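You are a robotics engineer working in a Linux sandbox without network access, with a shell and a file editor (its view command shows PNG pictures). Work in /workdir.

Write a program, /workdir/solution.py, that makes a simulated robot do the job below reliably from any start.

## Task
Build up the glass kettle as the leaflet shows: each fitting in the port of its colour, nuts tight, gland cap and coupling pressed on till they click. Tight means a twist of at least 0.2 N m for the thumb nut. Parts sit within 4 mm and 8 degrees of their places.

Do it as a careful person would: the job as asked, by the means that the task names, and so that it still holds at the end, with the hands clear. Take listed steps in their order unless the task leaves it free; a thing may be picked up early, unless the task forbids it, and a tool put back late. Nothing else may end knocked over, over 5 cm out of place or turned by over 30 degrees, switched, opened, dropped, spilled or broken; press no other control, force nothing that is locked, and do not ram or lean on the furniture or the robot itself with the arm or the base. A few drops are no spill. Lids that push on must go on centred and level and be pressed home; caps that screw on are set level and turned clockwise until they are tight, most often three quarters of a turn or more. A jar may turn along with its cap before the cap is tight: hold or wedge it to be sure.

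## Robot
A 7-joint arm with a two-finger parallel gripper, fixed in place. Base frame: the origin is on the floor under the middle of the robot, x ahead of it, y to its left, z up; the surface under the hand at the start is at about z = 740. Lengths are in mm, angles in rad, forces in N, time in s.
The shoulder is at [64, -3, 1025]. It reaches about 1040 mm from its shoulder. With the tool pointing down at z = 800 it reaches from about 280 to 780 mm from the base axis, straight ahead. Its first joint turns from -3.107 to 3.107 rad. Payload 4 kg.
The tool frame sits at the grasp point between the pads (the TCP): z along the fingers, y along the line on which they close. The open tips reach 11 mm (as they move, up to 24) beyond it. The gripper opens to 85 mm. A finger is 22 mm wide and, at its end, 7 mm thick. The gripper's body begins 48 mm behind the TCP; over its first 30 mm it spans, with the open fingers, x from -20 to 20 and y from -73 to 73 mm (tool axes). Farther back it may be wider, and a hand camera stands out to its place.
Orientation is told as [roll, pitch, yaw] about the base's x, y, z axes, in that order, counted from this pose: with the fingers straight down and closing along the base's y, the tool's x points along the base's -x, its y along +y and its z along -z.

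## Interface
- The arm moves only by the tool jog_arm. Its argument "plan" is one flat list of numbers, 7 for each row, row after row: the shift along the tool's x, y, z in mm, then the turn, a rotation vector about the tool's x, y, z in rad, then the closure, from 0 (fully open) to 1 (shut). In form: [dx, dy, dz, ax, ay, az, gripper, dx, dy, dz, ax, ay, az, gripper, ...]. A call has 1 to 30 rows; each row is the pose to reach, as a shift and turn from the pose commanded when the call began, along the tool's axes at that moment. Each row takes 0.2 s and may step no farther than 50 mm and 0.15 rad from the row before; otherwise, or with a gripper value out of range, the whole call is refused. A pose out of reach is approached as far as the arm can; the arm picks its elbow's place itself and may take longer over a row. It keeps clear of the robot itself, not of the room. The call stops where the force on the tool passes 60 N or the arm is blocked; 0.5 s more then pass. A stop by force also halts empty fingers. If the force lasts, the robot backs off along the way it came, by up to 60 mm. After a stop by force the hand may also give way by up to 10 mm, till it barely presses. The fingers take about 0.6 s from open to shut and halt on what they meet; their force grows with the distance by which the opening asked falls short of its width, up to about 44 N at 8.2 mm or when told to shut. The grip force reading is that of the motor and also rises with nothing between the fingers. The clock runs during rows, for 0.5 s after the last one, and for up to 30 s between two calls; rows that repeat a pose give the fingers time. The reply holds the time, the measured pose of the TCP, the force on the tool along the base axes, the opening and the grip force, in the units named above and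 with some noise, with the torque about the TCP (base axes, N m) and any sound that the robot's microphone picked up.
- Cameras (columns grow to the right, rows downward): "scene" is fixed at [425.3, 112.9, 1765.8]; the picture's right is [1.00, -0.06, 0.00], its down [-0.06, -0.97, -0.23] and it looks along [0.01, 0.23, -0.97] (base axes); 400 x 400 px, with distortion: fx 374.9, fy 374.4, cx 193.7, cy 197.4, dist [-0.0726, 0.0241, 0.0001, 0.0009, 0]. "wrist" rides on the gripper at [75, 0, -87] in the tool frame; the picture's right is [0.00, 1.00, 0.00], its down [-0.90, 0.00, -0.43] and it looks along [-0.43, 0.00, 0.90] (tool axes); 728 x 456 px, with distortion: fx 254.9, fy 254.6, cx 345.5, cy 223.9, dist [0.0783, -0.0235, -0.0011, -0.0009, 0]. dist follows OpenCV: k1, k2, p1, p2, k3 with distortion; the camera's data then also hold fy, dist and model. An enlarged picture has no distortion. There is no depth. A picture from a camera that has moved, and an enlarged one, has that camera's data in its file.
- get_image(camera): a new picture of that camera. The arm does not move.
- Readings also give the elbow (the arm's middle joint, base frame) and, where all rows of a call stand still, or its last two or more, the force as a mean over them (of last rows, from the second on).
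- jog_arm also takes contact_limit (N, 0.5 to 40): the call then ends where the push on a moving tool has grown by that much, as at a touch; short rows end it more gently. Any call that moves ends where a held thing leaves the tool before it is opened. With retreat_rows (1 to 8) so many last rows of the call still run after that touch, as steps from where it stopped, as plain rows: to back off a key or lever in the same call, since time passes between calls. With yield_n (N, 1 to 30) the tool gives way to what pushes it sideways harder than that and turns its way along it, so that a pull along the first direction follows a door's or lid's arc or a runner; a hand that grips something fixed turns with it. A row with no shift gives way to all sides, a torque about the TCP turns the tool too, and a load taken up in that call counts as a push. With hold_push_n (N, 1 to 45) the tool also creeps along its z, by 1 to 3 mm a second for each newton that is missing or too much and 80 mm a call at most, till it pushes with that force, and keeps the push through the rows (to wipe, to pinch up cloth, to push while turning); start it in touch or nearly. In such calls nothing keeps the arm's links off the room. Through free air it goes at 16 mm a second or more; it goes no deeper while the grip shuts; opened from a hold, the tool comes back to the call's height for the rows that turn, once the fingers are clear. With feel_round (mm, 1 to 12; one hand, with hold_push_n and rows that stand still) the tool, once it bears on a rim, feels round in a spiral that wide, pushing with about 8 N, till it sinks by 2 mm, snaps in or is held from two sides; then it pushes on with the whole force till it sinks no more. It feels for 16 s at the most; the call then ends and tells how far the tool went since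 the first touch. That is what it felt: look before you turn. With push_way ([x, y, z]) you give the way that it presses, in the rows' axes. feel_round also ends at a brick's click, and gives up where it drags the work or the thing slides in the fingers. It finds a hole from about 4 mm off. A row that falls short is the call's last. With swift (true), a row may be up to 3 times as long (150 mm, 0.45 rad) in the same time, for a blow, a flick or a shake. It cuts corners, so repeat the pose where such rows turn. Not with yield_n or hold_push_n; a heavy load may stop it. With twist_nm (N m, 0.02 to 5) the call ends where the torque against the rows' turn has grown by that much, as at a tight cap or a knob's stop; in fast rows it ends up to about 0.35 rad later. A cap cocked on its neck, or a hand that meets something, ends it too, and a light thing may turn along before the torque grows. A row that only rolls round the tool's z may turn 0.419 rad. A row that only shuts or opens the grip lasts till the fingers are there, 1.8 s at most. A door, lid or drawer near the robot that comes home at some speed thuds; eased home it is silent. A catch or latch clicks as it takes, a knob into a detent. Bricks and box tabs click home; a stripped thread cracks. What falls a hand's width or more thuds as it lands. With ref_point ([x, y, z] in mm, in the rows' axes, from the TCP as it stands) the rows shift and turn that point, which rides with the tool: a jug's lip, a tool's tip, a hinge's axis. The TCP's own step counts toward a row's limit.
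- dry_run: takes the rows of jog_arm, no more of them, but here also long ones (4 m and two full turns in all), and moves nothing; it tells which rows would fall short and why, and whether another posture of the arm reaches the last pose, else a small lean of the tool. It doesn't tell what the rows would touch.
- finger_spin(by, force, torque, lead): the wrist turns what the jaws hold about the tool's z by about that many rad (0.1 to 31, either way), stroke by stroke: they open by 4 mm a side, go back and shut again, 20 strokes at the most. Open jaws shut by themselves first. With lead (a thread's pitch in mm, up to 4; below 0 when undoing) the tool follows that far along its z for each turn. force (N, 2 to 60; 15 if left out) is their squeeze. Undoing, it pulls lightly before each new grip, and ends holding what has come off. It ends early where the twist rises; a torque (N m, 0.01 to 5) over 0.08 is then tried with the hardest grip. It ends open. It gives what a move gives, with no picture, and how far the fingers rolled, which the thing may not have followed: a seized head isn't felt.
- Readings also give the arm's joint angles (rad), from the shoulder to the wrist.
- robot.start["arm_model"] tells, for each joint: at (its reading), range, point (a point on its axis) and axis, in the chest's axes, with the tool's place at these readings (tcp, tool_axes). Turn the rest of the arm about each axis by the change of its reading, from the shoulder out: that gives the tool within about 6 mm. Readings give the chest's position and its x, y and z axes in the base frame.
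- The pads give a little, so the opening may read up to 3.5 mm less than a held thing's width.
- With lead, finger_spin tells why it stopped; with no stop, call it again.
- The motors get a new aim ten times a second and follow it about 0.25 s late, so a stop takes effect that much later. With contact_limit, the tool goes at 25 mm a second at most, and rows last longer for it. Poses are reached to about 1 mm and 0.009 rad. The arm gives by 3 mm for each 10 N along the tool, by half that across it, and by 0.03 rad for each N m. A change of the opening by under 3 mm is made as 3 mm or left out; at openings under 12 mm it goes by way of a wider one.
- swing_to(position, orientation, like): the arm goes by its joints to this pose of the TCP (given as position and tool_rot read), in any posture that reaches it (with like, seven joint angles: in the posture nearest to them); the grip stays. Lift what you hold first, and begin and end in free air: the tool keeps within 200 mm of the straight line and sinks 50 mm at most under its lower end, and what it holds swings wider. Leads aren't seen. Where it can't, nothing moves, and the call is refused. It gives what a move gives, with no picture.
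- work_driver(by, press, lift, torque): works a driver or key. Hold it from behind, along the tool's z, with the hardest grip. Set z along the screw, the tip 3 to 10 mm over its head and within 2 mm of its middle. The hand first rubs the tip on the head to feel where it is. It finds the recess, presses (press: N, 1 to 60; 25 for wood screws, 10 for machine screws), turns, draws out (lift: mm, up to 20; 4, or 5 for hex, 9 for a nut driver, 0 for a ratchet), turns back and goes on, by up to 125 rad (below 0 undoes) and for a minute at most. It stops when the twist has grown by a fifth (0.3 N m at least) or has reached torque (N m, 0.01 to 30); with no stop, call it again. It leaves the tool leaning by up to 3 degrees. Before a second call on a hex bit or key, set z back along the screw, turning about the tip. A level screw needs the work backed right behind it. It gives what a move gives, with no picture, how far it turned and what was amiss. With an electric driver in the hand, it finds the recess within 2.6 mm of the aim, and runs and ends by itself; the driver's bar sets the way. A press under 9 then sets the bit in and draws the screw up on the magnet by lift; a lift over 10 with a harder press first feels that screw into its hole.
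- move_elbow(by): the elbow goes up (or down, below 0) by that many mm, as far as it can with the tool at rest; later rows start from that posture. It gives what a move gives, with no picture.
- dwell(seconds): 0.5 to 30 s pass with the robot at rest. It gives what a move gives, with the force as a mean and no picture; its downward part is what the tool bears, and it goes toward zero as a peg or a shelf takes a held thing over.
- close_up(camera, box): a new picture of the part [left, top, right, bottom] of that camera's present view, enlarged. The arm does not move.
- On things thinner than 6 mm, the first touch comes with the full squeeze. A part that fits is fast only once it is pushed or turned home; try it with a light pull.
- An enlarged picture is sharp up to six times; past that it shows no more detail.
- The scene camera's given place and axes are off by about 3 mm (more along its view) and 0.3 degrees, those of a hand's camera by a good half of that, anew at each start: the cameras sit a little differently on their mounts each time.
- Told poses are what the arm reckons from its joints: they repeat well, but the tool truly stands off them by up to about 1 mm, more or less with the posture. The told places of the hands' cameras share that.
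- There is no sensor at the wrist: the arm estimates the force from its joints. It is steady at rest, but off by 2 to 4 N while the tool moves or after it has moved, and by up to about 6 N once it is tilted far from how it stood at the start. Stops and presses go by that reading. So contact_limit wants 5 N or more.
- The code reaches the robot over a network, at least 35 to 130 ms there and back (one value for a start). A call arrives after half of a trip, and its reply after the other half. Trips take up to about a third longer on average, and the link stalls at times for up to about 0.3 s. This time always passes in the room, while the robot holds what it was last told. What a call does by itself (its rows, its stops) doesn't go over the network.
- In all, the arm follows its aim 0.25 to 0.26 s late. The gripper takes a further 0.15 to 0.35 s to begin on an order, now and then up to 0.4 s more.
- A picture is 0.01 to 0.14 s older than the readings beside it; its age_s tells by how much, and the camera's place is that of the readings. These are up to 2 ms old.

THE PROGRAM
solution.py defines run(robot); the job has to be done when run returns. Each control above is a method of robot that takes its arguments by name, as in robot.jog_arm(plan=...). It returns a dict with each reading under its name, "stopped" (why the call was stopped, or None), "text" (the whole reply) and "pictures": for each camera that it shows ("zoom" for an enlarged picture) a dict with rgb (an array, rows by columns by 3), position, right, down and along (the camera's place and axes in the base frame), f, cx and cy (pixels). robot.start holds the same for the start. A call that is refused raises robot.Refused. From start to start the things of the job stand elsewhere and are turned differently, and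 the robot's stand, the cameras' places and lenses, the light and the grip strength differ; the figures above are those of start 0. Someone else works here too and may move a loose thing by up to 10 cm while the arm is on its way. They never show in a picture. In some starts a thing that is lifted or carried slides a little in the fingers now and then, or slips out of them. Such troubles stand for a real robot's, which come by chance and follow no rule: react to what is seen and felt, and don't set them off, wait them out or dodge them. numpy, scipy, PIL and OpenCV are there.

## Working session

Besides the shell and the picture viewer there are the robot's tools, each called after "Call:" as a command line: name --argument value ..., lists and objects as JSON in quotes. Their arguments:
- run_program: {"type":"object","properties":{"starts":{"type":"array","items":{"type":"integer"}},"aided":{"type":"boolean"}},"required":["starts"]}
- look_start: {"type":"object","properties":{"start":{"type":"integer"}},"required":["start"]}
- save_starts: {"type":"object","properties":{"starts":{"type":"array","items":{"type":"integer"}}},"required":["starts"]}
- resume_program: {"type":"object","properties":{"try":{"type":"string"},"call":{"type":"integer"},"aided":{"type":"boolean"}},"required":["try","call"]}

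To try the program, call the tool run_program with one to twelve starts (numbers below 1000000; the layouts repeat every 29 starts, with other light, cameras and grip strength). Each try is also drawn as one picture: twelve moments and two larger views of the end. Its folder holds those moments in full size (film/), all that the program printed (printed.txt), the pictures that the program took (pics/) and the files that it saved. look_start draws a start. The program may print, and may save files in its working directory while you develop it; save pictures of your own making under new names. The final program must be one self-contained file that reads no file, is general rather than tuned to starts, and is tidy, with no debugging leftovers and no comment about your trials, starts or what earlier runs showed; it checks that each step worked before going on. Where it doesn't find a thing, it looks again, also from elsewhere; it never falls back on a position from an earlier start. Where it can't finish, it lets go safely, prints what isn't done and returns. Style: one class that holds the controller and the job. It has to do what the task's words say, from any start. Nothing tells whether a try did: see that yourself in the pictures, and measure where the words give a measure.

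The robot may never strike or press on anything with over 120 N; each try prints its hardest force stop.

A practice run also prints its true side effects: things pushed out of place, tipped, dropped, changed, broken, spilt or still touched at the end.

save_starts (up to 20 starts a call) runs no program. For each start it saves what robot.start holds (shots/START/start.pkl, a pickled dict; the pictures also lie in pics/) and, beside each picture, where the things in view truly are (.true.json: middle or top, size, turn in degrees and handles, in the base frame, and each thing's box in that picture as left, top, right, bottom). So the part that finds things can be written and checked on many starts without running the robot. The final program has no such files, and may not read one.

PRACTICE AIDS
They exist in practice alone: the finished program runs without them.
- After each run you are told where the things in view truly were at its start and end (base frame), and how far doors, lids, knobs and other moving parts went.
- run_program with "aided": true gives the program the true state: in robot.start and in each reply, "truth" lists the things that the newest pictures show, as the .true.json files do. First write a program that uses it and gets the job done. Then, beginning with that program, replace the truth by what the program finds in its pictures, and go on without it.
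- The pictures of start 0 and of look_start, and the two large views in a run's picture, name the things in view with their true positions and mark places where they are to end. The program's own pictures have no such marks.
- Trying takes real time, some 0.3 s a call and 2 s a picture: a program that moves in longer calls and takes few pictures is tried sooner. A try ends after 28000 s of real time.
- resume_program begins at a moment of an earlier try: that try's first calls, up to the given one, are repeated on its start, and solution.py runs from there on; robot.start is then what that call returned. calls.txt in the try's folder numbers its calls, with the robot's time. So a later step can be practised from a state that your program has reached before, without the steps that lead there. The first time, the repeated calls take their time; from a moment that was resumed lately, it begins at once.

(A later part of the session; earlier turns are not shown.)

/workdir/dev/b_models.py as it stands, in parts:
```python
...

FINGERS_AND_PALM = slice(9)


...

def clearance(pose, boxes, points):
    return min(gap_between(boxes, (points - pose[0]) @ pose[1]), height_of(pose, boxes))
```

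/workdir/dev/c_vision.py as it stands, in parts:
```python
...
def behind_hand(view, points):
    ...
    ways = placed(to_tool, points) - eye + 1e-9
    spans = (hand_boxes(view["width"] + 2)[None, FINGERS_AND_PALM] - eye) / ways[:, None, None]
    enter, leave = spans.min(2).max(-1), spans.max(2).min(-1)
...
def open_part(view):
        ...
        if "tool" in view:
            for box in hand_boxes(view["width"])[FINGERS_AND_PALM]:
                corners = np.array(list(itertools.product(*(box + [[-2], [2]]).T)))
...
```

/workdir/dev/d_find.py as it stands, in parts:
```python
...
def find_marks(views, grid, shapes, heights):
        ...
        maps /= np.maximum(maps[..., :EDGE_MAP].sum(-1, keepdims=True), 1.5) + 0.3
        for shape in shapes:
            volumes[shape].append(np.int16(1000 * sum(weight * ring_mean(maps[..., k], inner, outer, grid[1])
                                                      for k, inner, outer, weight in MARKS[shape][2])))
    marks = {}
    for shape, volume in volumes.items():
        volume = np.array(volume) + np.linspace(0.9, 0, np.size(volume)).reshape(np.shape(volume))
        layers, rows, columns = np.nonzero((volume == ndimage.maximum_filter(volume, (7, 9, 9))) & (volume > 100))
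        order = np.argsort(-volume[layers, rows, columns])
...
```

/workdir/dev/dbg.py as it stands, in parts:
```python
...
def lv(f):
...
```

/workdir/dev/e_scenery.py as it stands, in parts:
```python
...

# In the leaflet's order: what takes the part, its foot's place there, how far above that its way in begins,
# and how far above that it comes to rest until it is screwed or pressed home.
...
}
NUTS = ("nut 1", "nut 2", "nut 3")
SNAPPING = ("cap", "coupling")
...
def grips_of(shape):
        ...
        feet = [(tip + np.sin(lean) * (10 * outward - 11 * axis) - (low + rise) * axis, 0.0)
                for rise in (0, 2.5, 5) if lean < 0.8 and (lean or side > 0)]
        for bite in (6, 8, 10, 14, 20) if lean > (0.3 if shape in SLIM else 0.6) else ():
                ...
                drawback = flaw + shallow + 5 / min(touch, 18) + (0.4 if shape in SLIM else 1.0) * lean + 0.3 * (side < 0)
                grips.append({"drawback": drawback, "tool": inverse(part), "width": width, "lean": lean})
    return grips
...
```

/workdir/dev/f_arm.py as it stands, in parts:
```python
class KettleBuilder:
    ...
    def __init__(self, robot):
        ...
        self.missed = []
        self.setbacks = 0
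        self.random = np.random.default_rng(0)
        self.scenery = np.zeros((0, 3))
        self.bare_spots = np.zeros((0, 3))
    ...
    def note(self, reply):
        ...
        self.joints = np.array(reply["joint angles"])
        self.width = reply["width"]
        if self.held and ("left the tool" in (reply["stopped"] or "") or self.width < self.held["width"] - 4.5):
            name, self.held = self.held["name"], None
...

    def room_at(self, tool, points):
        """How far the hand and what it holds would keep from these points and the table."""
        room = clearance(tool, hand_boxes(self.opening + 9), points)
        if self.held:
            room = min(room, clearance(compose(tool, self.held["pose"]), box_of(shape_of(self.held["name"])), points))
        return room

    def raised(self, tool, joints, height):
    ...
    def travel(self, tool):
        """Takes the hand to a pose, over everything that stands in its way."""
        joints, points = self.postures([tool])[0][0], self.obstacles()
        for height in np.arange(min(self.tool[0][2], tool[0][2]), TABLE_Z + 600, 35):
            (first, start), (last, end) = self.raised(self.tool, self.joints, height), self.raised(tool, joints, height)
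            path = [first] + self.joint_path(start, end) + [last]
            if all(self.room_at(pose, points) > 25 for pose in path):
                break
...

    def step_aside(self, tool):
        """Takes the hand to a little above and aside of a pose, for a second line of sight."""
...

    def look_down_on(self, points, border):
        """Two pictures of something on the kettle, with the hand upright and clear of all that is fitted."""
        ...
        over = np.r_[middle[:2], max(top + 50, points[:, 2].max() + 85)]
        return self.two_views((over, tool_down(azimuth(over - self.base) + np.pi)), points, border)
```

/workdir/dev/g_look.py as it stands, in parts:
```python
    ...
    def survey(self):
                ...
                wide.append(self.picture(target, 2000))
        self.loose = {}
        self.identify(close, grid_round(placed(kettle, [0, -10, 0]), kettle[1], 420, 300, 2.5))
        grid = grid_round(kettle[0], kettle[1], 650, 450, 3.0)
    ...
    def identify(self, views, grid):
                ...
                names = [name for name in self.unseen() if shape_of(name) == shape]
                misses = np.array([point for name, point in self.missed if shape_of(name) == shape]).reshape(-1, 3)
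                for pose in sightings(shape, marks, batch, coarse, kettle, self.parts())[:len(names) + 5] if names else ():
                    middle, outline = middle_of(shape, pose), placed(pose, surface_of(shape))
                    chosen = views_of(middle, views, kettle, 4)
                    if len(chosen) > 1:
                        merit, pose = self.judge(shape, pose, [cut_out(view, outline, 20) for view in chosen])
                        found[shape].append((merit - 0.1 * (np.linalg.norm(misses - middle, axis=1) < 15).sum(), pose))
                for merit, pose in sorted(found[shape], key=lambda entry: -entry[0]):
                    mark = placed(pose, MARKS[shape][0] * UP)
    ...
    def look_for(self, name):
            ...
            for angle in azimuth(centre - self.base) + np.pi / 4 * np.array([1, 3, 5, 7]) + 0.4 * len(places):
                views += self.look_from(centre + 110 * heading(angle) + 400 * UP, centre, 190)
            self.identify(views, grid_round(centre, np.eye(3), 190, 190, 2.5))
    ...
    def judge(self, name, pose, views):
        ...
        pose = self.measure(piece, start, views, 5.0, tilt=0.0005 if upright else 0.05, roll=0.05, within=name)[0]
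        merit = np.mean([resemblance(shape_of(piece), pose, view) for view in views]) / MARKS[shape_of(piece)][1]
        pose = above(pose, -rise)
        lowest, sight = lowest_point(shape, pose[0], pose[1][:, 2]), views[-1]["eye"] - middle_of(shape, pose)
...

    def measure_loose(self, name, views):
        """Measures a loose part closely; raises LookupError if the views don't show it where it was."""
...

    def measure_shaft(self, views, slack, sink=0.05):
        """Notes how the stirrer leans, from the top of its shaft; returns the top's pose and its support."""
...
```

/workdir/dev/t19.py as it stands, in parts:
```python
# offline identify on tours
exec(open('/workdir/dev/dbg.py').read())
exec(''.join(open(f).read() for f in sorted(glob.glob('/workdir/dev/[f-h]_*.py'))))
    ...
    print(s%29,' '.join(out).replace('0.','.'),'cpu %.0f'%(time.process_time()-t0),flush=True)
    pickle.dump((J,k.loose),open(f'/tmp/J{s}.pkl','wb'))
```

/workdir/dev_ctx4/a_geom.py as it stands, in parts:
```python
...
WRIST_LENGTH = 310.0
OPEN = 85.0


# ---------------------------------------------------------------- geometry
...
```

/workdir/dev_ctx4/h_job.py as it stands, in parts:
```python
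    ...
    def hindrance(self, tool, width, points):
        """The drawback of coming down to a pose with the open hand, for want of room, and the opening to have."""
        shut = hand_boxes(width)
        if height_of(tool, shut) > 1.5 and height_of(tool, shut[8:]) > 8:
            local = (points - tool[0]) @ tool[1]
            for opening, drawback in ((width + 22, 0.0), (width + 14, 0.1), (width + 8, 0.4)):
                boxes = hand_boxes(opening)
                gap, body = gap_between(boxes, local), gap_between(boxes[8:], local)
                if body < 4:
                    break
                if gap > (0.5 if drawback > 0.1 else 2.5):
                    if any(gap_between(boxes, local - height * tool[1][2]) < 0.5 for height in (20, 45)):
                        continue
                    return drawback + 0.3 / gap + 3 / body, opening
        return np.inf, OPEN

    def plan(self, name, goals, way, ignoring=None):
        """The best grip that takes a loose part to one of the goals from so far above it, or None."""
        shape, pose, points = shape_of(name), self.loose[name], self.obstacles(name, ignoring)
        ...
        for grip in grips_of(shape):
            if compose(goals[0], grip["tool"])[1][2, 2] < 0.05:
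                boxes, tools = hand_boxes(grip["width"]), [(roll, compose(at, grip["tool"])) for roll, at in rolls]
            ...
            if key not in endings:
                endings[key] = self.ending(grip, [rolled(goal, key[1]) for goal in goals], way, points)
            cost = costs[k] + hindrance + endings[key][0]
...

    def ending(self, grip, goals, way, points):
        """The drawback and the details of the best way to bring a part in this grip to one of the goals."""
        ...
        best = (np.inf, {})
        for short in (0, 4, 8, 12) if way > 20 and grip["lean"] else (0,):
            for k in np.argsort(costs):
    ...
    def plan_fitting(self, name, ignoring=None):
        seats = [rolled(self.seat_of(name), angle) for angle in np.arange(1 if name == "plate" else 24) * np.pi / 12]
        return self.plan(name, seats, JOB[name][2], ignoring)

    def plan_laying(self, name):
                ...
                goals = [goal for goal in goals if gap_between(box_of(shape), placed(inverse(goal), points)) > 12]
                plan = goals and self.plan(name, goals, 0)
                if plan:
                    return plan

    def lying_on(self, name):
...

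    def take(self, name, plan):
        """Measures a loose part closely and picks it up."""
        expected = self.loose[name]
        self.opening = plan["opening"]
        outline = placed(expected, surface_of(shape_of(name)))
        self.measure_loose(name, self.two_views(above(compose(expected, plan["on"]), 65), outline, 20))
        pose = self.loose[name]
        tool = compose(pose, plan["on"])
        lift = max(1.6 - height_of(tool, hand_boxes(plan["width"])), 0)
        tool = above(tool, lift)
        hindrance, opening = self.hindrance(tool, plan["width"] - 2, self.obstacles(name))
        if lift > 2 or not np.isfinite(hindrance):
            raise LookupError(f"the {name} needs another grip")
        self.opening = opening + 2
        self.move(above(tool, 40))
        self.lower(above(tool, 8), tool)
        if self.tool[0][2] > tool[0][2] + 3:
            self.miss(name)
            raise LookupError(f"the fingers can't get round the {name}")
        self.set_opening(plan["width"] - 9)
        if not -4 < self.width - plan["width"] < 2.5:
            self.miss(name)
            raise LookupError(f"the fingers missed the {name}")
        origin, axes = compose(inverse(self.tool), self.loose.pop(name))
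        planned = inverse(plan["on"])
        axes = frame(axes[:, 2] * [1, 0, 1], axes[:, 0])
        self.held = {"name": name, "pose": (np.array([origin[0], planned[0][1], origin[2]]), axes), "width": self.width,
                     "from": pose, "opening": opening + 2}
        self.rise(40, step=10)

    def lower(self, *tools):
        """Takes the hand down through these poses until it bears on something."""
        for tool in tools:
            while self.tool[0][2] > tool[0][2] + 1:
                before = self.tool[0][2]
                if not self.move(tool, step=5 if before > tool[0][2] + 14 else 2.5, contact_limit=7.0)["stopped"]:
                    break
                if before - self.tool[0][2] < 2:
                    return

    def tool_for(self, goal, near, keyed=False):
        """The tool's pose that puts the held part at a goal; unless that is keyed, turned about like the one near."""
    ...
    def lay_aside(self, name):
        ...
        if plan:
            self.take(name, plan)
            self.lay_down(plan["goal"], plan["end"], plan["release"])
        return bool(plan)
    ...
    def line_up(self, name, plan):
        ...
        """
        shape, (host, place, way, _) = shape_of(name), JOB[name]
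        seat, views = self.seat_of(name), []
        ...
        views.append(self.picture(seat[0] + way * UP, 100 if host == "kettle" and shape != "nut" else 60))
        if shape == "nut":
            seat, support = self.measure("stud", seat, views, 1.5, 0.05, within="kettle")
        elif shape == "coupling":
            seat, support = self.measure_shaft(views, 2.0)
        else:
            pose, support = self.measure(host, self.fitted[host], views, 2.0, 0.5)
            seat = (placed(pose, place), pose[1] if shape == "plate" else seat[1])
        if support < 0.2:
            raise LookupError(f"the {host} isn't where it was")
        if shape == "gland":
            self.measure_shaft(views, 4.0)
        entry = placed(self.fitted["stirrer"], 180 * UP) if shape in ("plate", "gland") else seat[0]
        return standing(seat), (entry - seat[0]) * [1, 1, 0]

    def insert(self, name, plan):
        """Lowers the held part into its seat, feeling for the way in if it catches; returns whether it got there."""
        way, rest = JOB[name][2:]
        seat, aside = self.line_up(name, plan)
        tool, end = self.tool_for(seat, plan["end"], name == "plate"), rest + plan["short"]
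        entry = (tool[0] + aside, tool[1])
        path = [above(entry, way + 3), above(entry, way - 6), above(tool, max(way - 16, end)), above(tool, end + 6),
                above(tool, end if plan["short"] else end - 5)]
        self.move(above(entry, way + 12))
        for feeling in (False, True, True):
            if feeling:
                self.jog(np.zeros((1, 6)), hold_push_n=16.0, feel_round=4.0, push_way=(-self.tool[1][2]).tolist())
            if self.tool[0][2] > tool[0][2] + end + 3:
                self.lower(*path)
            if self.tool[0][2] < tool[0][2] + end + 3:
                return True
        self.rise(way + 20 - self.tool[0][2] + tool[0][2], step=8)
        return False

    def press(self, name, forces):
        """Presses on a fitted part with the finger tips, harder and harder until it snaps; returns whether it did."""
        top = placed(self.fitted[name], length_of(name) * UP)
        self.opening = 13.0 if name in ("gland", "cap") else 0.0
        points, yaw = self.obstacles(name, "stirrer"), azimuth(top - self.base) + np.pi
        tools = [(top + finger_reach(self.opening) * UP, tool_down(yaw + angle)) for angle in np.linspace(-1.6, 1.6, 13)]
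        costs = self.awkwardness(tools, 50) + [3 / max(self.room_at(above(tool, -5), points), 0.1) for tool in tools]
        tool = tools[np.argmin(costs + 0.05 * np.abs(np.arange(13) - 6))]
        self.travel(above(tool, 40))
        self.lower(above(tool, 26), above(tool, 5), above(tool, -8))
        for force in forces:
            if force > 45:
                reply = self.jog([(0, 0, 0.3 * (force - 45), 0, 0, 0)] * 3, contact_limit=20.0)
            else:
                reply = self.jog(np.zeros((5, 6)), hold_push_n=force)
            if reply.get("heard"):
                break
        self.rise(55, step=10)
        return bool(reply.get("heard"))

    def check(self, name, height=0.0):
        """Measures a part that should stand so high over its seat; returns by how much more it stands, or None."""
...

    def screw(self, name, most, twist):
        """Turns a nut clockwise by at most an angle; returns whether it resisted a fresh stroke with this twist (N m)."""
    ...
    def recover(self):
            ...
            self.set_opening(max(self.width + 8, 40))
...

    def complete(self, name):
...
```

```bash
cd /workdir && python3 - <<'E'
from ed import *
sub('d',"        for shape in shapes:\n            volumes[shape].append(np.int16(1000 * sum(weight * ring_mean(maps[..., k], inner, outer, grid[1])\n                                                      for k","        for shape, volume in volumes.items():\n            volume.append(np.int16(1000 * sum(weight * ring_mean(maps[..., k], inner, outer, grid[1])\n                                              for k")
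E
export OMP_NUM_THREADS=1 OPENBLAS_NUM_THREADS=1; (python3 dev/t19.py 58 59 60 61 62 > /tmp/a.txt 2>&1 & python3 dev/t19.py 63 64 65 66 67 > /tmp/b.txt 2>&1; wait); cat /tmp/a.txt /tmp/b.txt
```

```text
0 plat 1.03|.15 ring .95| coup 1.05| stop .98|.71~ nozz .96|.69~ funn .83|.28~ pock .97| stir 1.08|.52 nut 1.18,1.18,1.18|.88~ cond .83|.37~ cap 1.13|.84 glan 1.01|.57 ther 1.01|.61 cpu 62
1 plat .99|.19 ring 1.05| coup 1.00| stop .96|.69~ nozz .98|.72~ funn .88| pock .95| stir 1.00|.56 nut 1.23,1.17,1.17|.80~ cond .77|.35~ cap .95|.67~ glan .99|.49 ther .91|.57 cpu 60
2 plat 1.00|.16 ring 1.03| coup 1.13| stop .99|.73~ nozz .95|.69~ funn .96| pock .97| stir .92|.70 !!nut 1.18,1.03|.80~ cond .99|.41~ cap 1.10|.84~ glan .95|.59 ther 1.15|.65 cpu 56
3 plat .97|.17 ring 1.02| coup 1.09|.58~ stop 1.00|.72~ nozz 1.00|.70~ funn .96| pock .98| stir .98|.78 nut 1.07,1.04,1.03|.71~ cond 1.06|.58~ cap 1.23|.87~ glan .95|.52 ther .99|.55 cpu 47
4 plat 1.02|.17 ring 1.04| coup 1.12| stop .98|.71~ nozz .97|.72~ funn .96|.67 pock .97| stir 1.02|.39 nut 1.20,1.17,1.13|.86~ cond 1.08| cap .90|.70~ glan 1.00|.89 ther 1.06|.53 cpu 43
5 plat 1.01|.15 ring 1.04| coup 1.05| stop .99|.73~ nozz .97|.68~ funn .92| pock .99| stir 1.00| nut 1.17,1.14,1.12|.79~ cond .99| cap 1.12|.73~ glan .92|.59 ther 1.07|.60 cpu 46
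6 plat .99|.10 ring .98| coup 1.10| stop .99|.73~ nozz .95|.69~ funn .97| pock .98| stir 1.14| nut 1.01,1.01,.95|.69~ cond 1.14| cap .98|.76~ glan .96|.47 ther 1.14|.47 cpu 47
7 plat 1.05|.16 ring 1.02| coup 1.10| stop .98|.72~ nozz .96|.71~ funn .94| pock .91| stir 1.09| nut 1.22,1.16,.98|.81~ cond .86|.47~ cap 1.06|.78~ glan .90|.57 ther .69|.59 cpu 60
8 plat 1.02|.17 ring 1.01| coup 1.09| stop .99|.72~ nozz .99|.70~ funn .89| pock .90|.70~ stir 1.10|.31 nut 1.22,1.17,1.00|.82~ cond .91|.40~ cap 1.16|.65~ glan 1.01|.56 ther .78|.63 cpu 53
9 plat .96| ring .89| coup .97|.48 stop .98|.72~ nozz .96|.71~ funn .94| pock .99| stir 1.07|.42 nut 1.17,1.07,1.07|.79~ cond .92|.49~ cap 1.16|.77~ glan .97|.55 ther 1.01|.64 cpu 43
```

```bash
cd /workdir && cat > dev/t22.py <<'E'
exec(open('/workdir/dev/dbg.py').read())
ims=[]
for a in sys.argv[1:]:
    s,nm,rank=a.split(':'); s=int(s); K,close,wide,base=tour(s); J,loose=load(f'/tmp/J{s}.pkl')
    j=sorted([j for j in J if j[0]==nm],key=lambda j:-j[3][0])[int(rank)]; p=j[3][1]; out=[]
    for n in j[2]:
        v=cut_out([v for v in close if v['n']==n][0],placed(p,surface_of(nm)),40)
        q,sup=fit(nm,p,[v],[1,1,1,.003,.003,.003],reach=1.5,finest=.5); out.append('%.2f+%.2f'%(sup,likeness(nm,q[0][None],q[1][None,:,2],[v])[0]))
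        ims.append(crop(v,nm,q,size=300,pad=0))
    ims+=[np.zeros((300,300,3),np.uint8)]*(4-len(j[2])); print(a,round(j[3][0],2),middle_of(nm,p).round(),round(np.degrees(tilt_of(p))),out)
zm(ims,cols=4,scale=1)
E
python3 dev/t22.py 65:thermometer:0 62:gland:1 58:condenser:0 61:stirrer:1
```

```text
65:thermometer:0 0.69 [158. 318. 751.] 80 ['0.56+0.80', '0.54+0.61', '0.48+0.44', '0.08+0.10']
62:gland:1 0.89 [339. 245. 771.] 0 ['0.56+0.24', '0.46+0.55', '0.43+0.48', '0.43+0.45']
58:condenser:0 0.83 [595.  97. 803.] 0 ['0.46+0.40', '0.56+0.32', '0.62+0.05', '0.66+0.26']
61:stirrer:1 0.78 [499. 478. 766.] 94 ['0.52+0.63', '0.32+0.47', '0.36+0.52', '0.57+0.51']
```

View /workdir/pics/m.png

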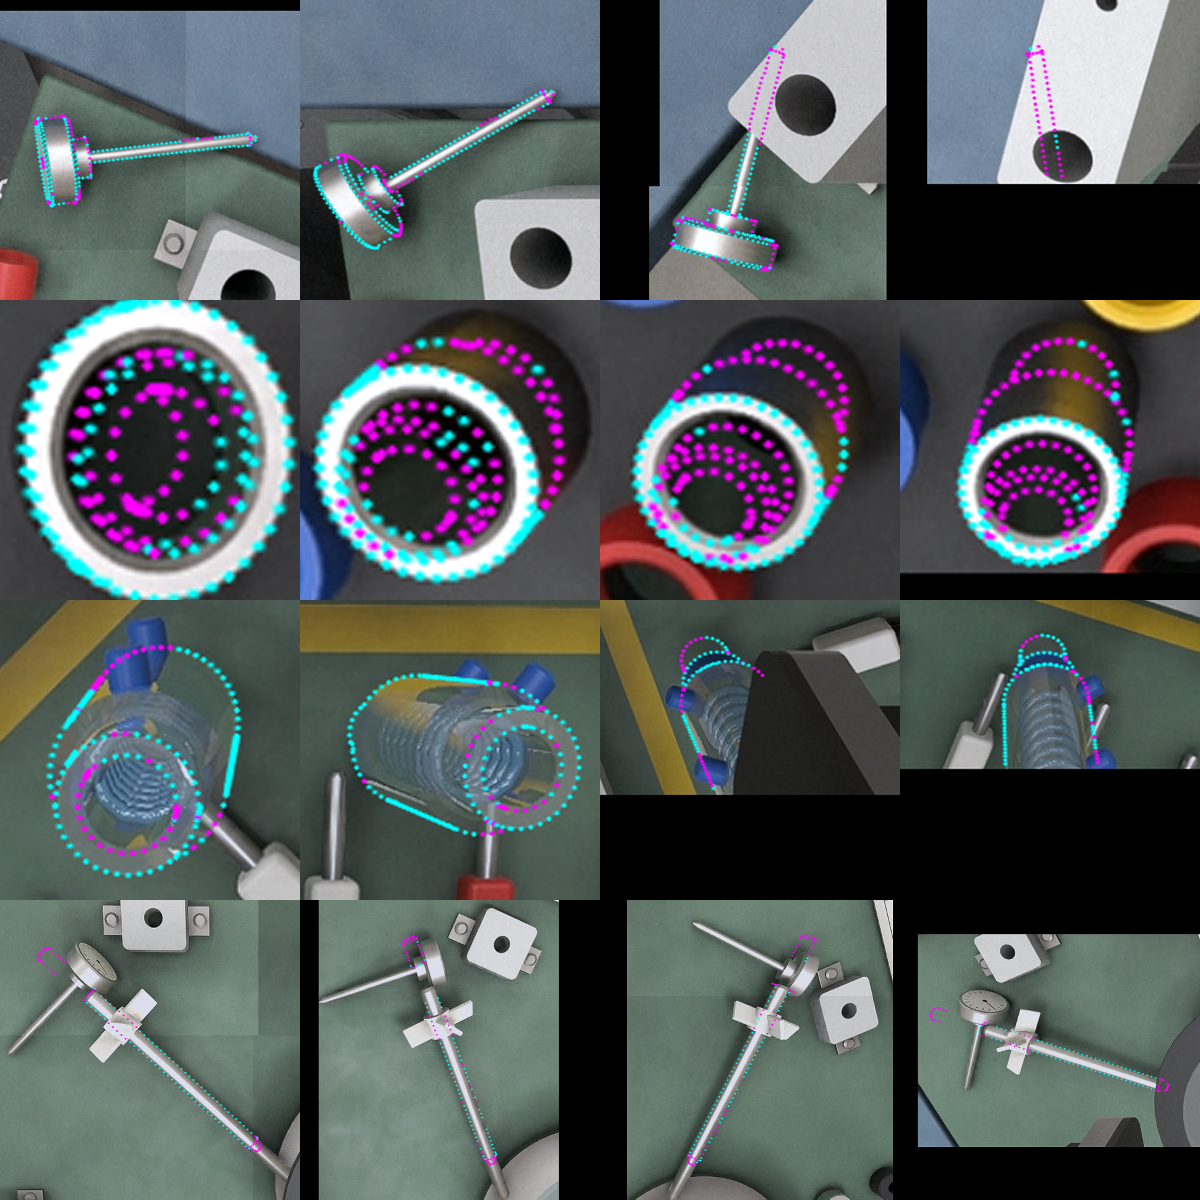

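```bash
cd /workdir && cat > dev/t23.py <<'E'
exec(open('/workdir/dev/dbg.py').read())
ims=[]
import re
for run,pat in (('024_start29','stirrer'),('024_start33','stirrer'),('024_start29','pocket')):
    n=[int(l.split()[1]) for l in open(f'/workdir/runs/{run}/log.txt') if l.startswith('HELD') and pat in l][0]
    v=lv(f'/workdir/runs/{run}/v{n:03d}.pkl'); im=u8(v).copy(); m=open_part(v)
    c,_=cv2.findContours(m,cv2.RETR_LIST,cv2.CHAIN_APPROX_NONE); cv2.drawContours(im,c,-1,(255,0,255),1); ims.append(im)
K,close,wide,base=tour(58); v=wide[5]; im=u8(v).copy(); c,_=cv2.findContours(open_part(v),cv2.RETR_LIST,cv2.CHAIN_APPROX_NONE); cv2.drawContours(im,c,-1,(255,0,255),1)
for x,z in ((20,-48),(20,-55),(20,-60),(20,-65),(20,-70)):
    p=project(v,placed(v['tool'],[x,0,z]))[0]; cv2.circle(im,tuple(p.astype(int)),2,(255,255,0),-1); print(x,z,p)
ims.append(im)
zm(ims,cols=2,scale=1)
E
python3 dev/t23.py
```

```text
Traceback (most recent call last):
  File "/workdir/dev/t23.py", line 5, in <module>
    n=[int(l.split()[1]) for l in open(f'/workdir/runs/{run}/log.txt') if l.startswith('HELD') and pat in l][0]
      ~~~~~~~~~~~~~~~~~~~~~~~~~~~~~~~~~~~~~~~~~~~~~~~~~~~~~~~~~~~~~~~~~~~~~~~~~~~~~~~~~~~~~~~~~~~~~~~~~~~~~~^^^
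IndexError: list index out of range
```

View /workdir/pics/m.png

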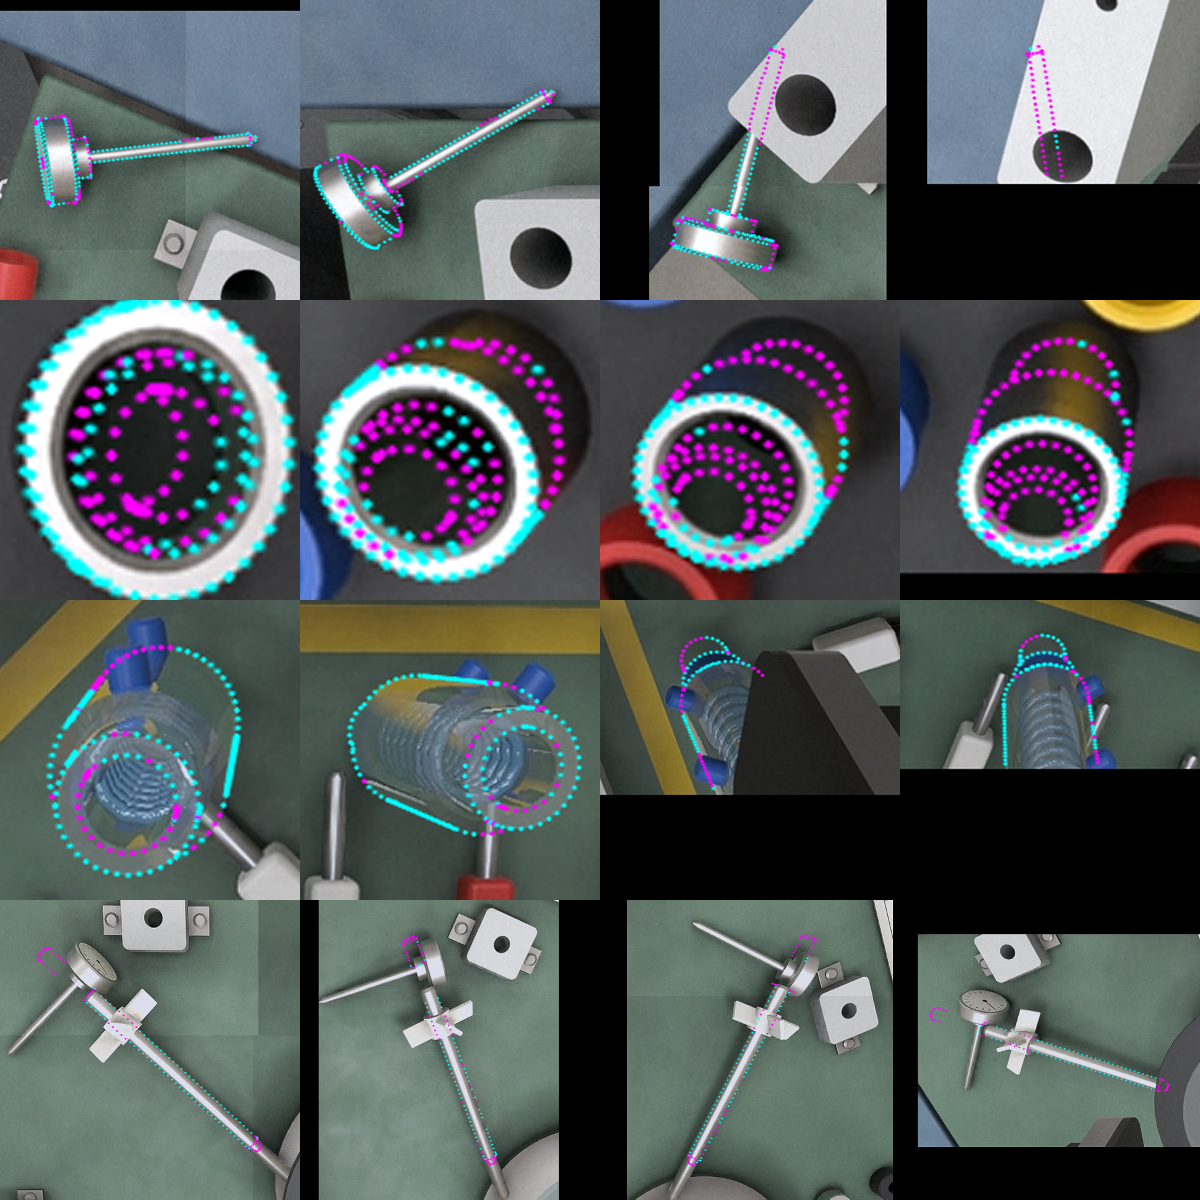

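```bash
cd /workdir && sed -i "s/('024_start29','pocket')/('024_start30','pocket')/" dev/t23.py && python3 dev/t23.py
```

```text
20 -48 [335.06  370.504]
20 -55 [334.307 403.426]
20 -60 [333.649 432.233]
20 -65 [332.854 467.001]
20 -70 [331.875 509.794]
```

View /workdir/pics/m.png

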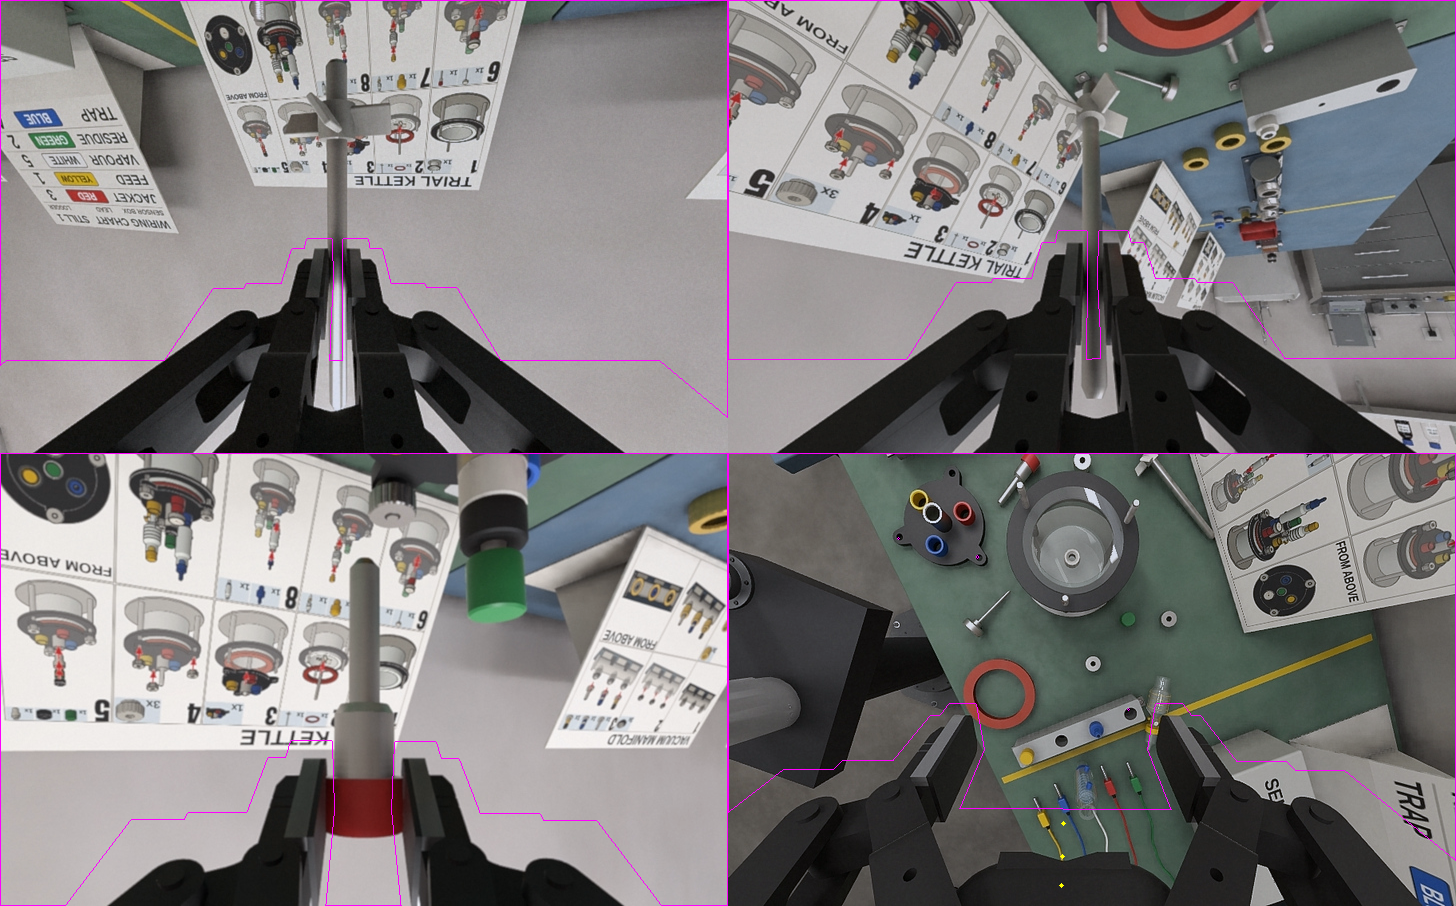

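```bash
cd /workdir
python3 - <<'E'
from ed import *
# sight boxes
sub('b','''FINGERS_AND_PALM = slice(9)
''','''def sight_boxes(width):
    """What of the hand stands in its own camera's view."""
    boxes = hand_boxes(width)[:9]
    boxes[8, 1, 2] = -54.5
    return boxes
''')
sub('c','hand_boxes(view["width"] + 2)[None, FINGERS_AND_PALM]','sight_boxes(view["width"] + 2)[None]')
sub('c','hand_boxes(view["width"])[FINGERS_AND_PALM]','sight_boxes(view["width"])')
sub('b','''def clearance(pose, boxes, points):
    return min(gap_between(boxes, (points - pose[0]) @ pose[1]), height_of(pose, boxes))''','''def clearance(pose, boxes, points, floor):
    return min(gap_between(boxes, (points - pose[0]) @ pose[1]), height_of(pose, boxes) - floor)''')
# job table
span('e',"# In the leaflet's order","NUTS = (",'''# In the leaflet's order: what takes the part, its foot's place there, and three heights above that place:
# where its way in begins, below which it is safely in, and where it rests until it is screwed or pressed home.
JOB = {
    "ring": ("kettle", (0, 0, 100), 24, 3, 0),
    "stirrer": ("kettle", (0, 0, 26), 90, 8, 0),
    "plate": ("kettle", (0, 0, 112), 94, 4, 0),
    "nut 1": ("kettle", STUDS[0] + 122 * UP, 18, 11, 7.5),
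    "nut 2": ("kettle", STUDS[1] + 122 * UP, 18, 11, 7.5),
    "nut 3": ("kettle", STUDS[2] + 122 * UP, 18, 11, 7.5),
    "gland": ("plate", (0, 0, 22.5), 71.5, 13, 0),
    "cap": ("gland", (0, 0, 37), 34.5, 12, 7),
    "coupling": ("stirrer", (0, 0, 165), 15, 11, 7.5),
    "pocket": ("plate", PORTS[RED] - 42 * UP, 68, 15, 0),
    "thermometer": ("pocket", (0, 0, 12), 72, 40, 0),
    "funnel": ("plate", PORTS[YELLOW] - 8 * UP, 34, 15, 0),
    "stopper": ("funnel", (0, 0, 115), 14, 9, 0),
    "condenser": ("plate", PORTS[BLUE] + 4 * UP, 22, 15, 0),
    "nozzle": ("condenser", (0, 0, 112), 14, 9, 0),
}
''')
sub('e','''                for rise in (0, 2.5, 5) if lean < 0.8 and (lean or side > 0)]''','''                for rise in (1.5, 3.5, 5.5) if lean < (1.6 if shape in SLIM else 0.8) and (lean or side > 0)]''')
sub('e','''grips.append({"drawback": drawback, "tool": inverse(part), "width": width, "lean": lean})''','''grips.append({"drawback": drawback, "tool": inverse(part), "width": width, "lean": lean,
                              "blind": side < 0 and lean > 0.3 and shape in SLIM})''')
# arm
sub('f','''        self.width = reply["width"]
''','''        self.width, self.force = reply["width"], np.array(reply["contact_force"])
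''')
sub('f','''    def room_at(self, tool, points):
        """How far the hand and what it holds would keep from these points and the table."""
        room = clearance(tool, hand_boxes(self.opening + 9), points)
        if self.held:
            room = min(room, clearance(compose(tool, self.held["pose"]), box_of(shape_of(self.held["name"])), points))
        return room
''','''    def room_at(self, tool, points, floor=0.0):
        """How far the hand and what it holds would keep from these points and from a level above the table."""
        bodies = [(tool, hand_boxes(self.opening + 9))]
        if self.held:
            bodies.append((compose(tool, self.held["pose"]), box_of(shape_of(self.held["name"]))))
        return min(clearance(pose, boxes, points, floor) for pose, boxes in bodies)
''')
sub('f','''        joints, points = self.postures([tool])[0][0], self.obstacles()
''','''        joints, points = self.postures([tool])[0][0], self.obstacles()
        floor = 115.0 * (np.linalg.norm((tool[0] - self.tool[0])[:2]) > 90)
''')
sub('f',"self.room_at(pose, points) > 25 for pose in path","self.room_at(pose, points, floor) > 25 for pose in path")
span('f',"    def step_aside(self, tool):","    def look_down_on(",'''    def step_aside(self, tool, sides=(0, np.pi)):
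        """Takes the hand to a little above and aside of a pose, for another line of sight."""
        sideways = azimuth(tool[1][:, 1])
        for height in (40, 90, 140):
            for swerves in ((0,), (0.8, -0.8, 1.5, -1.5)):
                places = [70 * heading(sideways + side + swerve) + height * UP for side in sides for swerve in swerves]
                aside = self.easiest([(tool[0] + place, tool[1]) for place in places], 20)
                if aside:
                    return self.travel(aside)

    def views_round(self, tool, points, border, both_sides=False):
        """Pictures from a little aside of a tool pose and from the pose itself, where the hand stays."""
        views = [self.picture(points, border) for sides in ([(0,), (np.pi,)] if both_sides else [(0, np.pi)])
                 if self.step_aside(tool, sides)]
        self.travel(tool)
        return views + [self.picture(points, border)]

''')
sub('f',"return self.two_views((over","return self.views_round((over")
# look
sub('g','''        self.loose = {}
        self.identify(close''','''        self.loose = {name: pose for name, pose in self.loose.items() if self.judge_in(name, pose, close)[0] > 0.65}
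        self.identify(close''')
sub('g','''                    middle, outline = middle_of(shape, pose), placed(pose, surface_of(shape))
                    chosen = views_of(middle, views, kettle, 4)
                    if len(chosen) > 1:
                        merit, pose = self.judge(shape, pose, [cut_out(view, outline, 20) for view in chosen])
                        found[shape].append((merit - 0.1 * (np.linalg.norm(misses - middle, axis=1) < 15).sum(), pose))
''','''                    merit, pose = self.judge_in(shape, pose, views)
                    found[shape].append((merit - 0.08 * self.misses_at(shape, pose), pose))
''')
sub('g','''                misses = np.array([point for name, point in self.missed if shape_of(name) == shape]).reshape(-1, 3)
''','')
sub('g','400 * UP, centre, 190)','400 * UP, centre, 190, tiles=2)')
sub('g','''        merit = np.mean([resemblance(shape_of(piece), pose, view) for view in views]) / MARKS[shape_of(piece)][1]
''','''        merits = sorted(resemblance(shape_of(piece), pose, view) for view in views)
        merit = np.mean(merits[len(merits) > 2:]) / MARKS[shape_of(piece)][1]
''')
span('g',"    def measure_loose(self, name, views):","    def measure_shaft(",'''    def judge_in(self, name, pose, views):
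        """Judges a loose part by those of many wide views that show it best."""
        shape = shape_of(name)
        chosen = views_of(middle_of(shape, pose), views, self.fitted["kettle"], 4)
        if len(chosen) < 2:
            return 0.0, pose
        return self.judge(name, pose, [cut_out(view, placed(pose, surface_of(shape)), 20) for view in chosen])

    def measure_loose(self, name, views):
        """Measures a loose part closely; raises LookupError if the views don't show it where it was."""
        merit, pose = self.judge(name, self.loose[name], views)
        if merit < max(0.72 - 0.15 * self.misses_at(shape_of(name), pose), 0.4):
            self.miss(name)
            raise LookupError(f"the {name} isn't where it was")
        self.loose[name] = pose

    def miss(self, name):
        self.missed.append((name, middle_of(shape_of(name), self.loose.pop(name))))

    def misses_at(self, shape, pose):
        """How often a part of this shape has been sought in vain at about this pose."""
        return sum(shape_of(name) == shape and np.linalg.norm(point - middle_of(shape, pose)) < 15
                   for name, point in self.missed)

    def shift_kettle(self, name, pose):
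        """Moves the records of all that is fitted along with one piece, which was found at this pose."""
        old = self.fitted[name]
        spin = turn(UP * turn_of(pose[1] @ old[1].T)[2] * (name in ("kettle", "plate")))
        motion = ((pose[0] - spin @ old[0]) * [1, 1, 0], spin)
        self.fitted = {other: compose(motion, at) for other, at in self.fitted.items()}

    def follow_kettle(self):
        """Looks where the kettle has been pushed to."""
        name = "plate" if "plate" in self.fitted else "kettle"
        pose = self.fitted[name]
        for slack in (60.0, 8.0):
            views = self.look_down_on(placed(pose, surface_of("ring") + 100 * UP * (name == "kettle")), 30 + slack)
            pose, support = max((self.measure(name, rolled(pose, angle), views, slack, 0.3, roll=0.1, within="kettle")
                                 for angle in np.linspace(-1, 1, 9) * slack / 120), key=lambda result: result[1])
        if support > 0.3:
            self.shift_kettle(name, pose)

''')
# job
sub('h','''        shut = hand_boxes(width)
        if height_of(tool, shut) > 1.5 and height_of(tool, shut[8:]) > 8:
            local = (points - tool[0]) @ tool[1]
            for opening, drawback in ((width + 22, 0.0), (width + 14, 0.1), (width + 8, 0.4)):
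                boxes = hand_boxes(opening)
                gap, body = gap_between(boxes, local), gap_between(boxes[8:], local)
                if body < 4:
                    break
                if gap > (0.5 if drawback > 0.1 else 2.5):
                    if any(gap_between(boxes, local - height * tool[1][2]) < 0.5 for height in (20, 45)):
                        continue
                    return drawback + 0.3 / gap + 3 / body, opening
        return np.inf, OPEN
''','''        shut = hand_boxes(width)
        if height_of(tool, shut) < 1.5 or height_of(tool, shut[8:]) < 8:
            return np.inf, OPEN
        local = (points - tool[0]) @ tool[1]
        near = local[np.abs(local - [0, 0, -10]).max(1) < 125]
        shut_gap = gap_between(shut[:8], near)
        body = gap_between(shut[8:], local) if shut_gap > 1 else 0.0
        for opening, drawback in ((width + 22, 0.0), (width + 14, 0.1), (width + 8, 0.4)) if body > 4 else ():
            boxes = hand_boxes(opening)
            gap = gap_between(boxes[:8], near)
            if gap > (0.5 if drawback > 0.1 else 2.5):
                if all(gap_between(boxes, local - height * tool[1][2]) > 0.5 for height in (20, 45)):
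                    return drawback + 0.3 / min(gap, shut_gap) + 3 / body, opening
        return np.inf, OPEN
''')
sub('h','''            if compose(goals[0], grip["tool"])[1][2, 2] < 0.05:''','''            if compose(goals[0], grip["tool"])[1][2, 2] < 0.05 and not (way and grip["blind"]):''')
sub('h','''    def plan(self, name, goals, way, ignoring=None):
        """The best grip that takes a loose part to one of the goals from so far above it, or None."""''','''    def plan(self, name, goals, way=0, drop=0, ignoring=None):
        """The best grip that takes a loose part to one of the goals from so far above it, or None.

        The hand may let go of the part up to drop above the goal.
        """''')
sub('h',"for goal in goals], way, points)","for goal in goals], way, drop, points)")
sub('h',"def ending(self, grip, goals, way, points):","def ending(self, grip, goals, way, drop, points):")
sub('h','''for short in (0, 4, 8, 12) if way > 20 and grip["lean"] else (0,):''','''for short in np.arange(0, drop + 1, 4):''')
sub('h','''        return self.plan(name, seats, JOB[name][2], ignoring)''','''        way, safe = JOB[name][2:4]
        return self.plan(name, seats, way, min(safe - 3, 12) * (name in SLIM), ignoring)''')
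sub('h',"self.plan(name, goals, 0)","self.plan(name, goals)")
span('h',"    def take(self, name, plan):","    def tool_for(",'''    def take(self, name, plan):
        """Measures a loose part closely and picks it up; returns False if it turns out to need another grip."""
        shape, expected = shape_of(name), compose(self.loose[name], plan["on"])
        self.opening = plan["opening"]
        outline = placed(self.loose[name], surface_of(shape))
        self.measure_loose(name, self.views_round(above(expected, 65), outline, 20, shape in SLIM))
        pose = self.loose[name]
        tool = compose(pose, plan["on"])
        tool = above(tool, max(1.6 - height_of(tool, hand_boxes(plan["width"])), 0))
        hindrance, opening = self.hindrance(tool, plan["width"], self.obstacles(name))
        if not np.isfinite(hindrance):
            if np.linalg.norm(tool[0] - expected[0]) > 2.5 or np.linalg.norm(turn_of(tool[1] @ expected[1].T)) > 0.06:
                return False
            opening = plan["opening"]
        self.opening = opening
        self.move(above(tool, 40))
        self.lower(above(tool, 8), tool)
        if self.tool[0][2] > tool[0][2] + 3:
            self.miss(name)
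            raise LookupError(f"the fingers can't get round the {name}")
        self.set_opening(plan["width"] - 9)
        if not -4 < self.width - plan["width"] < 2.5:
            self.miss(name)
            raise LookupError(f"the fingers missed the {name}")
        origin, axes = compose(inverse(self.tool), self.loose.pop(name))
        origin[1] = inverse(plan["on"])[0][1]
        self.held = {"name": name, "pose": (origin, frame(axes[:, 2] * [1, 0, 1], axes[:, 0])), "width": self.width,
                     "from": pose, "opening": opening}
        self.rise(40, step=10)
        return True

    def lower(self, *tools):
        """Takes the hand down through these poses until it bears on something, giving way to pushes from the side."""
        aside = np.zeros(3)
        for position, axes in tools:
            while self.tool[0][2] > position[2] + 1:
                before, force = self.tool[0][2], self.force
                step = 5 if before > position[2] + 14 else 2.5
                if not self.move((position + aside, axes), step=step, contact_limit=7.0)["stopped"]:
                    break
                push, gained = (self.force - force) * [1, 1, 0], before - self.tool[0][2]
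                if np.linalg.norm(push) > 5:
                    aside += GIVE * push
                    self.move((self.tool[0] + GIVE * push, self.tool[1]))
                if gained < 2:
                    return

    def push_down(self, force, **options):
        """Pushes straight down with a force, from where the hand is."""
        rows = np.zeros((1 if options else 5, 6))
        return self.jog(rows, hold_push_n=force, push_way=(-self.tool[1][2]).tolist(), **options)

    def snap(self):
        """Pushes down harder and harder until something clicks; returns whether it did."""
        for force in (15.0, 25.0, 35.0, 45.0):
            if self.push_down(force).get("heard"):
                return True
        return bool(self.jog([(*(-2.4 * self.tool[1][2]), 0, 0, 0)] * 3, contact_limit=20.0).get("heard"))

''')
sub('a',"OPEN = 85.0\n","OPEN = 85.0\nGIVE = 0.15  # mm that the arm gives sideways for each newton\n")
sub('h','''        if plan:
            self.take(name, plan)
            self.lay_down(''','''        if plan and self.take(name, plan):
            self.lay_down(''')
sub('h',"(host, place, way, _) = shape_of(name), JOB[name]","(host, place, way) = shape_of(name), JOB[name][:3]")
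span('h','''        if shape == "nut":
            seat, support''','''        if shape == "gland":''','''        if shape == "nut":
            seat, support = self.measure("stud", seat, views, 2.0, 0.05, within="kettle")
        elif shape == "coupling":
            seat, support = self.measure_shaft(views, 2.5)
        else:
            pose, support = self.measure(host, self.fitted[host], views, 3.0, 0.5, roll=0.01)
            seat = (placed(pose, place), pose[1] if shape == "plate" else seat[1])
            if support > 0.2 and host in ("kettle", "plate"):
                self.shift_kettle(host, pose)
        if support < 0.2:
            self.strayed = True
            raise LookupError(f"the {host} isn't where it was")
''')
span('h',"    def insert(self, name, plan):","    def check(self",'''    def insert(self, name, plan):
        """Lowers the held part into its seat, feeling for the way in if it catches; returns whether it is in."""
        way, safe, rest = JOB[name][2:]
        seat, aside = self.line_up(name, plan)
        tool, end = self.tool_for(seat, plan["end"], name == "plate"), rest + plan["short"]
        entry = (tool[0] + aside, tool[1])
        path = [above(entry, way + 3), above(entry, way - 6), above(tool, max(way - 16, end)), above(tool, end + 6),
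                above(tool, end if plan["short"] else end - 5)]
        self.move(above(entry, way + 12))
        for feeling in (False, True, True):
            if feeling:
                self.push_down(16.0, feel_round=4.0)
                path = [(position + (self.tool[0] - position) * [1, 1, 0], axes) for position, axes in path]
            if self.tool[0][2] > tool[0][2] + end + 3:
                self.lower(*path)
            if self.tool[0][2] < tool[0][2] + safe:
                if self.tool[0][2] > tool[0][2] + end + 2 and name not in NUTS:
                    self.push_down(16.0)
                return True
        self.rise(way + 20 - self.tool[0][2] + tool[0][2], step=8)
        return False

    def press(self, name):
        """Presses a fitted part home with the finger tips; returns whether it clicked."""
        top = placed(self.fitted[name], length_of(name) * UP)
        self.opening = {"gland": 13.0, "cap": 13.0, "nozzle": 11.0, "funnel": 8.0, "condenser": 8.0}.get(name, 0.0)
        points, yaw = self.obstacles(name, "stirrer"), azimuth(top - self.base) + np.pi
        tools = [(top + finger_reach(self.opening) * UP, tool_down(yaw + angle)) for angle in np.linspace(-1.6, 1.6, 13)]
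        costs = self.awkwardness(tools, 50) + [3 / max(self.room_at(above(tool, -5), points), 0.1) for tool in tools]
        tool = tools[np.argmin(costs + 0.05 * np.abs(np.arange(13) - 6))]
        self.travel(above(tool, 40))
        self.lower(above(tool, 26), above(tool, 5), above(tool, -28))
        clicked = self.snap() if name in SNAPPING else self.push_down(15.0 + 10 * min(self.setbacks, 2)).get("heard")
        self.rise(55, step=10)
        return bool(clicked)

''')
span('h','''        self.take(name, plan)
        if not (self.insert''','''    def screw(''','''        if not self.take(name, plan):
            return False
        if not (self.insert(name, plan) or self.insert(name, plan)):
            raise LookupError(f"the {name} doesn't go in")
        clicked = name in SNAPPING and self.snap()
        self.fitted[name] = compose(self.tool, self.held["pose"])
        self.let_go(plan["release"])
        if name in SNAPPING and (clicked or self.press(name)):
            self.fitted[name] = self.seat_of(name)
        proud = self.check(name, JOB[name][4] * (name in NUTS))
        if proud is not None and proud > 2.5 and name not in ("ring", "stirrer", "plate") + NUTS:
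            self.press(name)
            proud = self.check(name)
        if proud is None or abs(proud) > 3:
            self.strayed = True
            raise LookupError(f"the {name} doesn't sit in its place")
        return True

''')
sub('f','''        self.setbacks = 0
''','''        self.setbacks = 0
        self.strayed = False
''')
sub('h','''            self.rise(40, contact_limit=15.0)

    def complete''','''            self.rise(40, contact_limit=15.0)
        if self.strayed:
            self.strayed = False
            self.follow_kettle()

    def complete''')
sub('h','''            self.survey()
            for name in JOB:''','''            self.survey()
            if any(name in SLIM for name in self.unseen()):
                self.setbacks += 1
                self.survey()
            for name in JOB:''')
E
grep -n "def lower" -A3 dev/h_job.py | head -5; python3 build.py && python3 -c "import solution"
```

```text
147:    def lower(self, *tools):
148-        """Takes the hand down through these poses until it bears on something, giving way to pushes from the side."""
149-        aside = np.zeros(3)
150-        for position, axes in tools:
```

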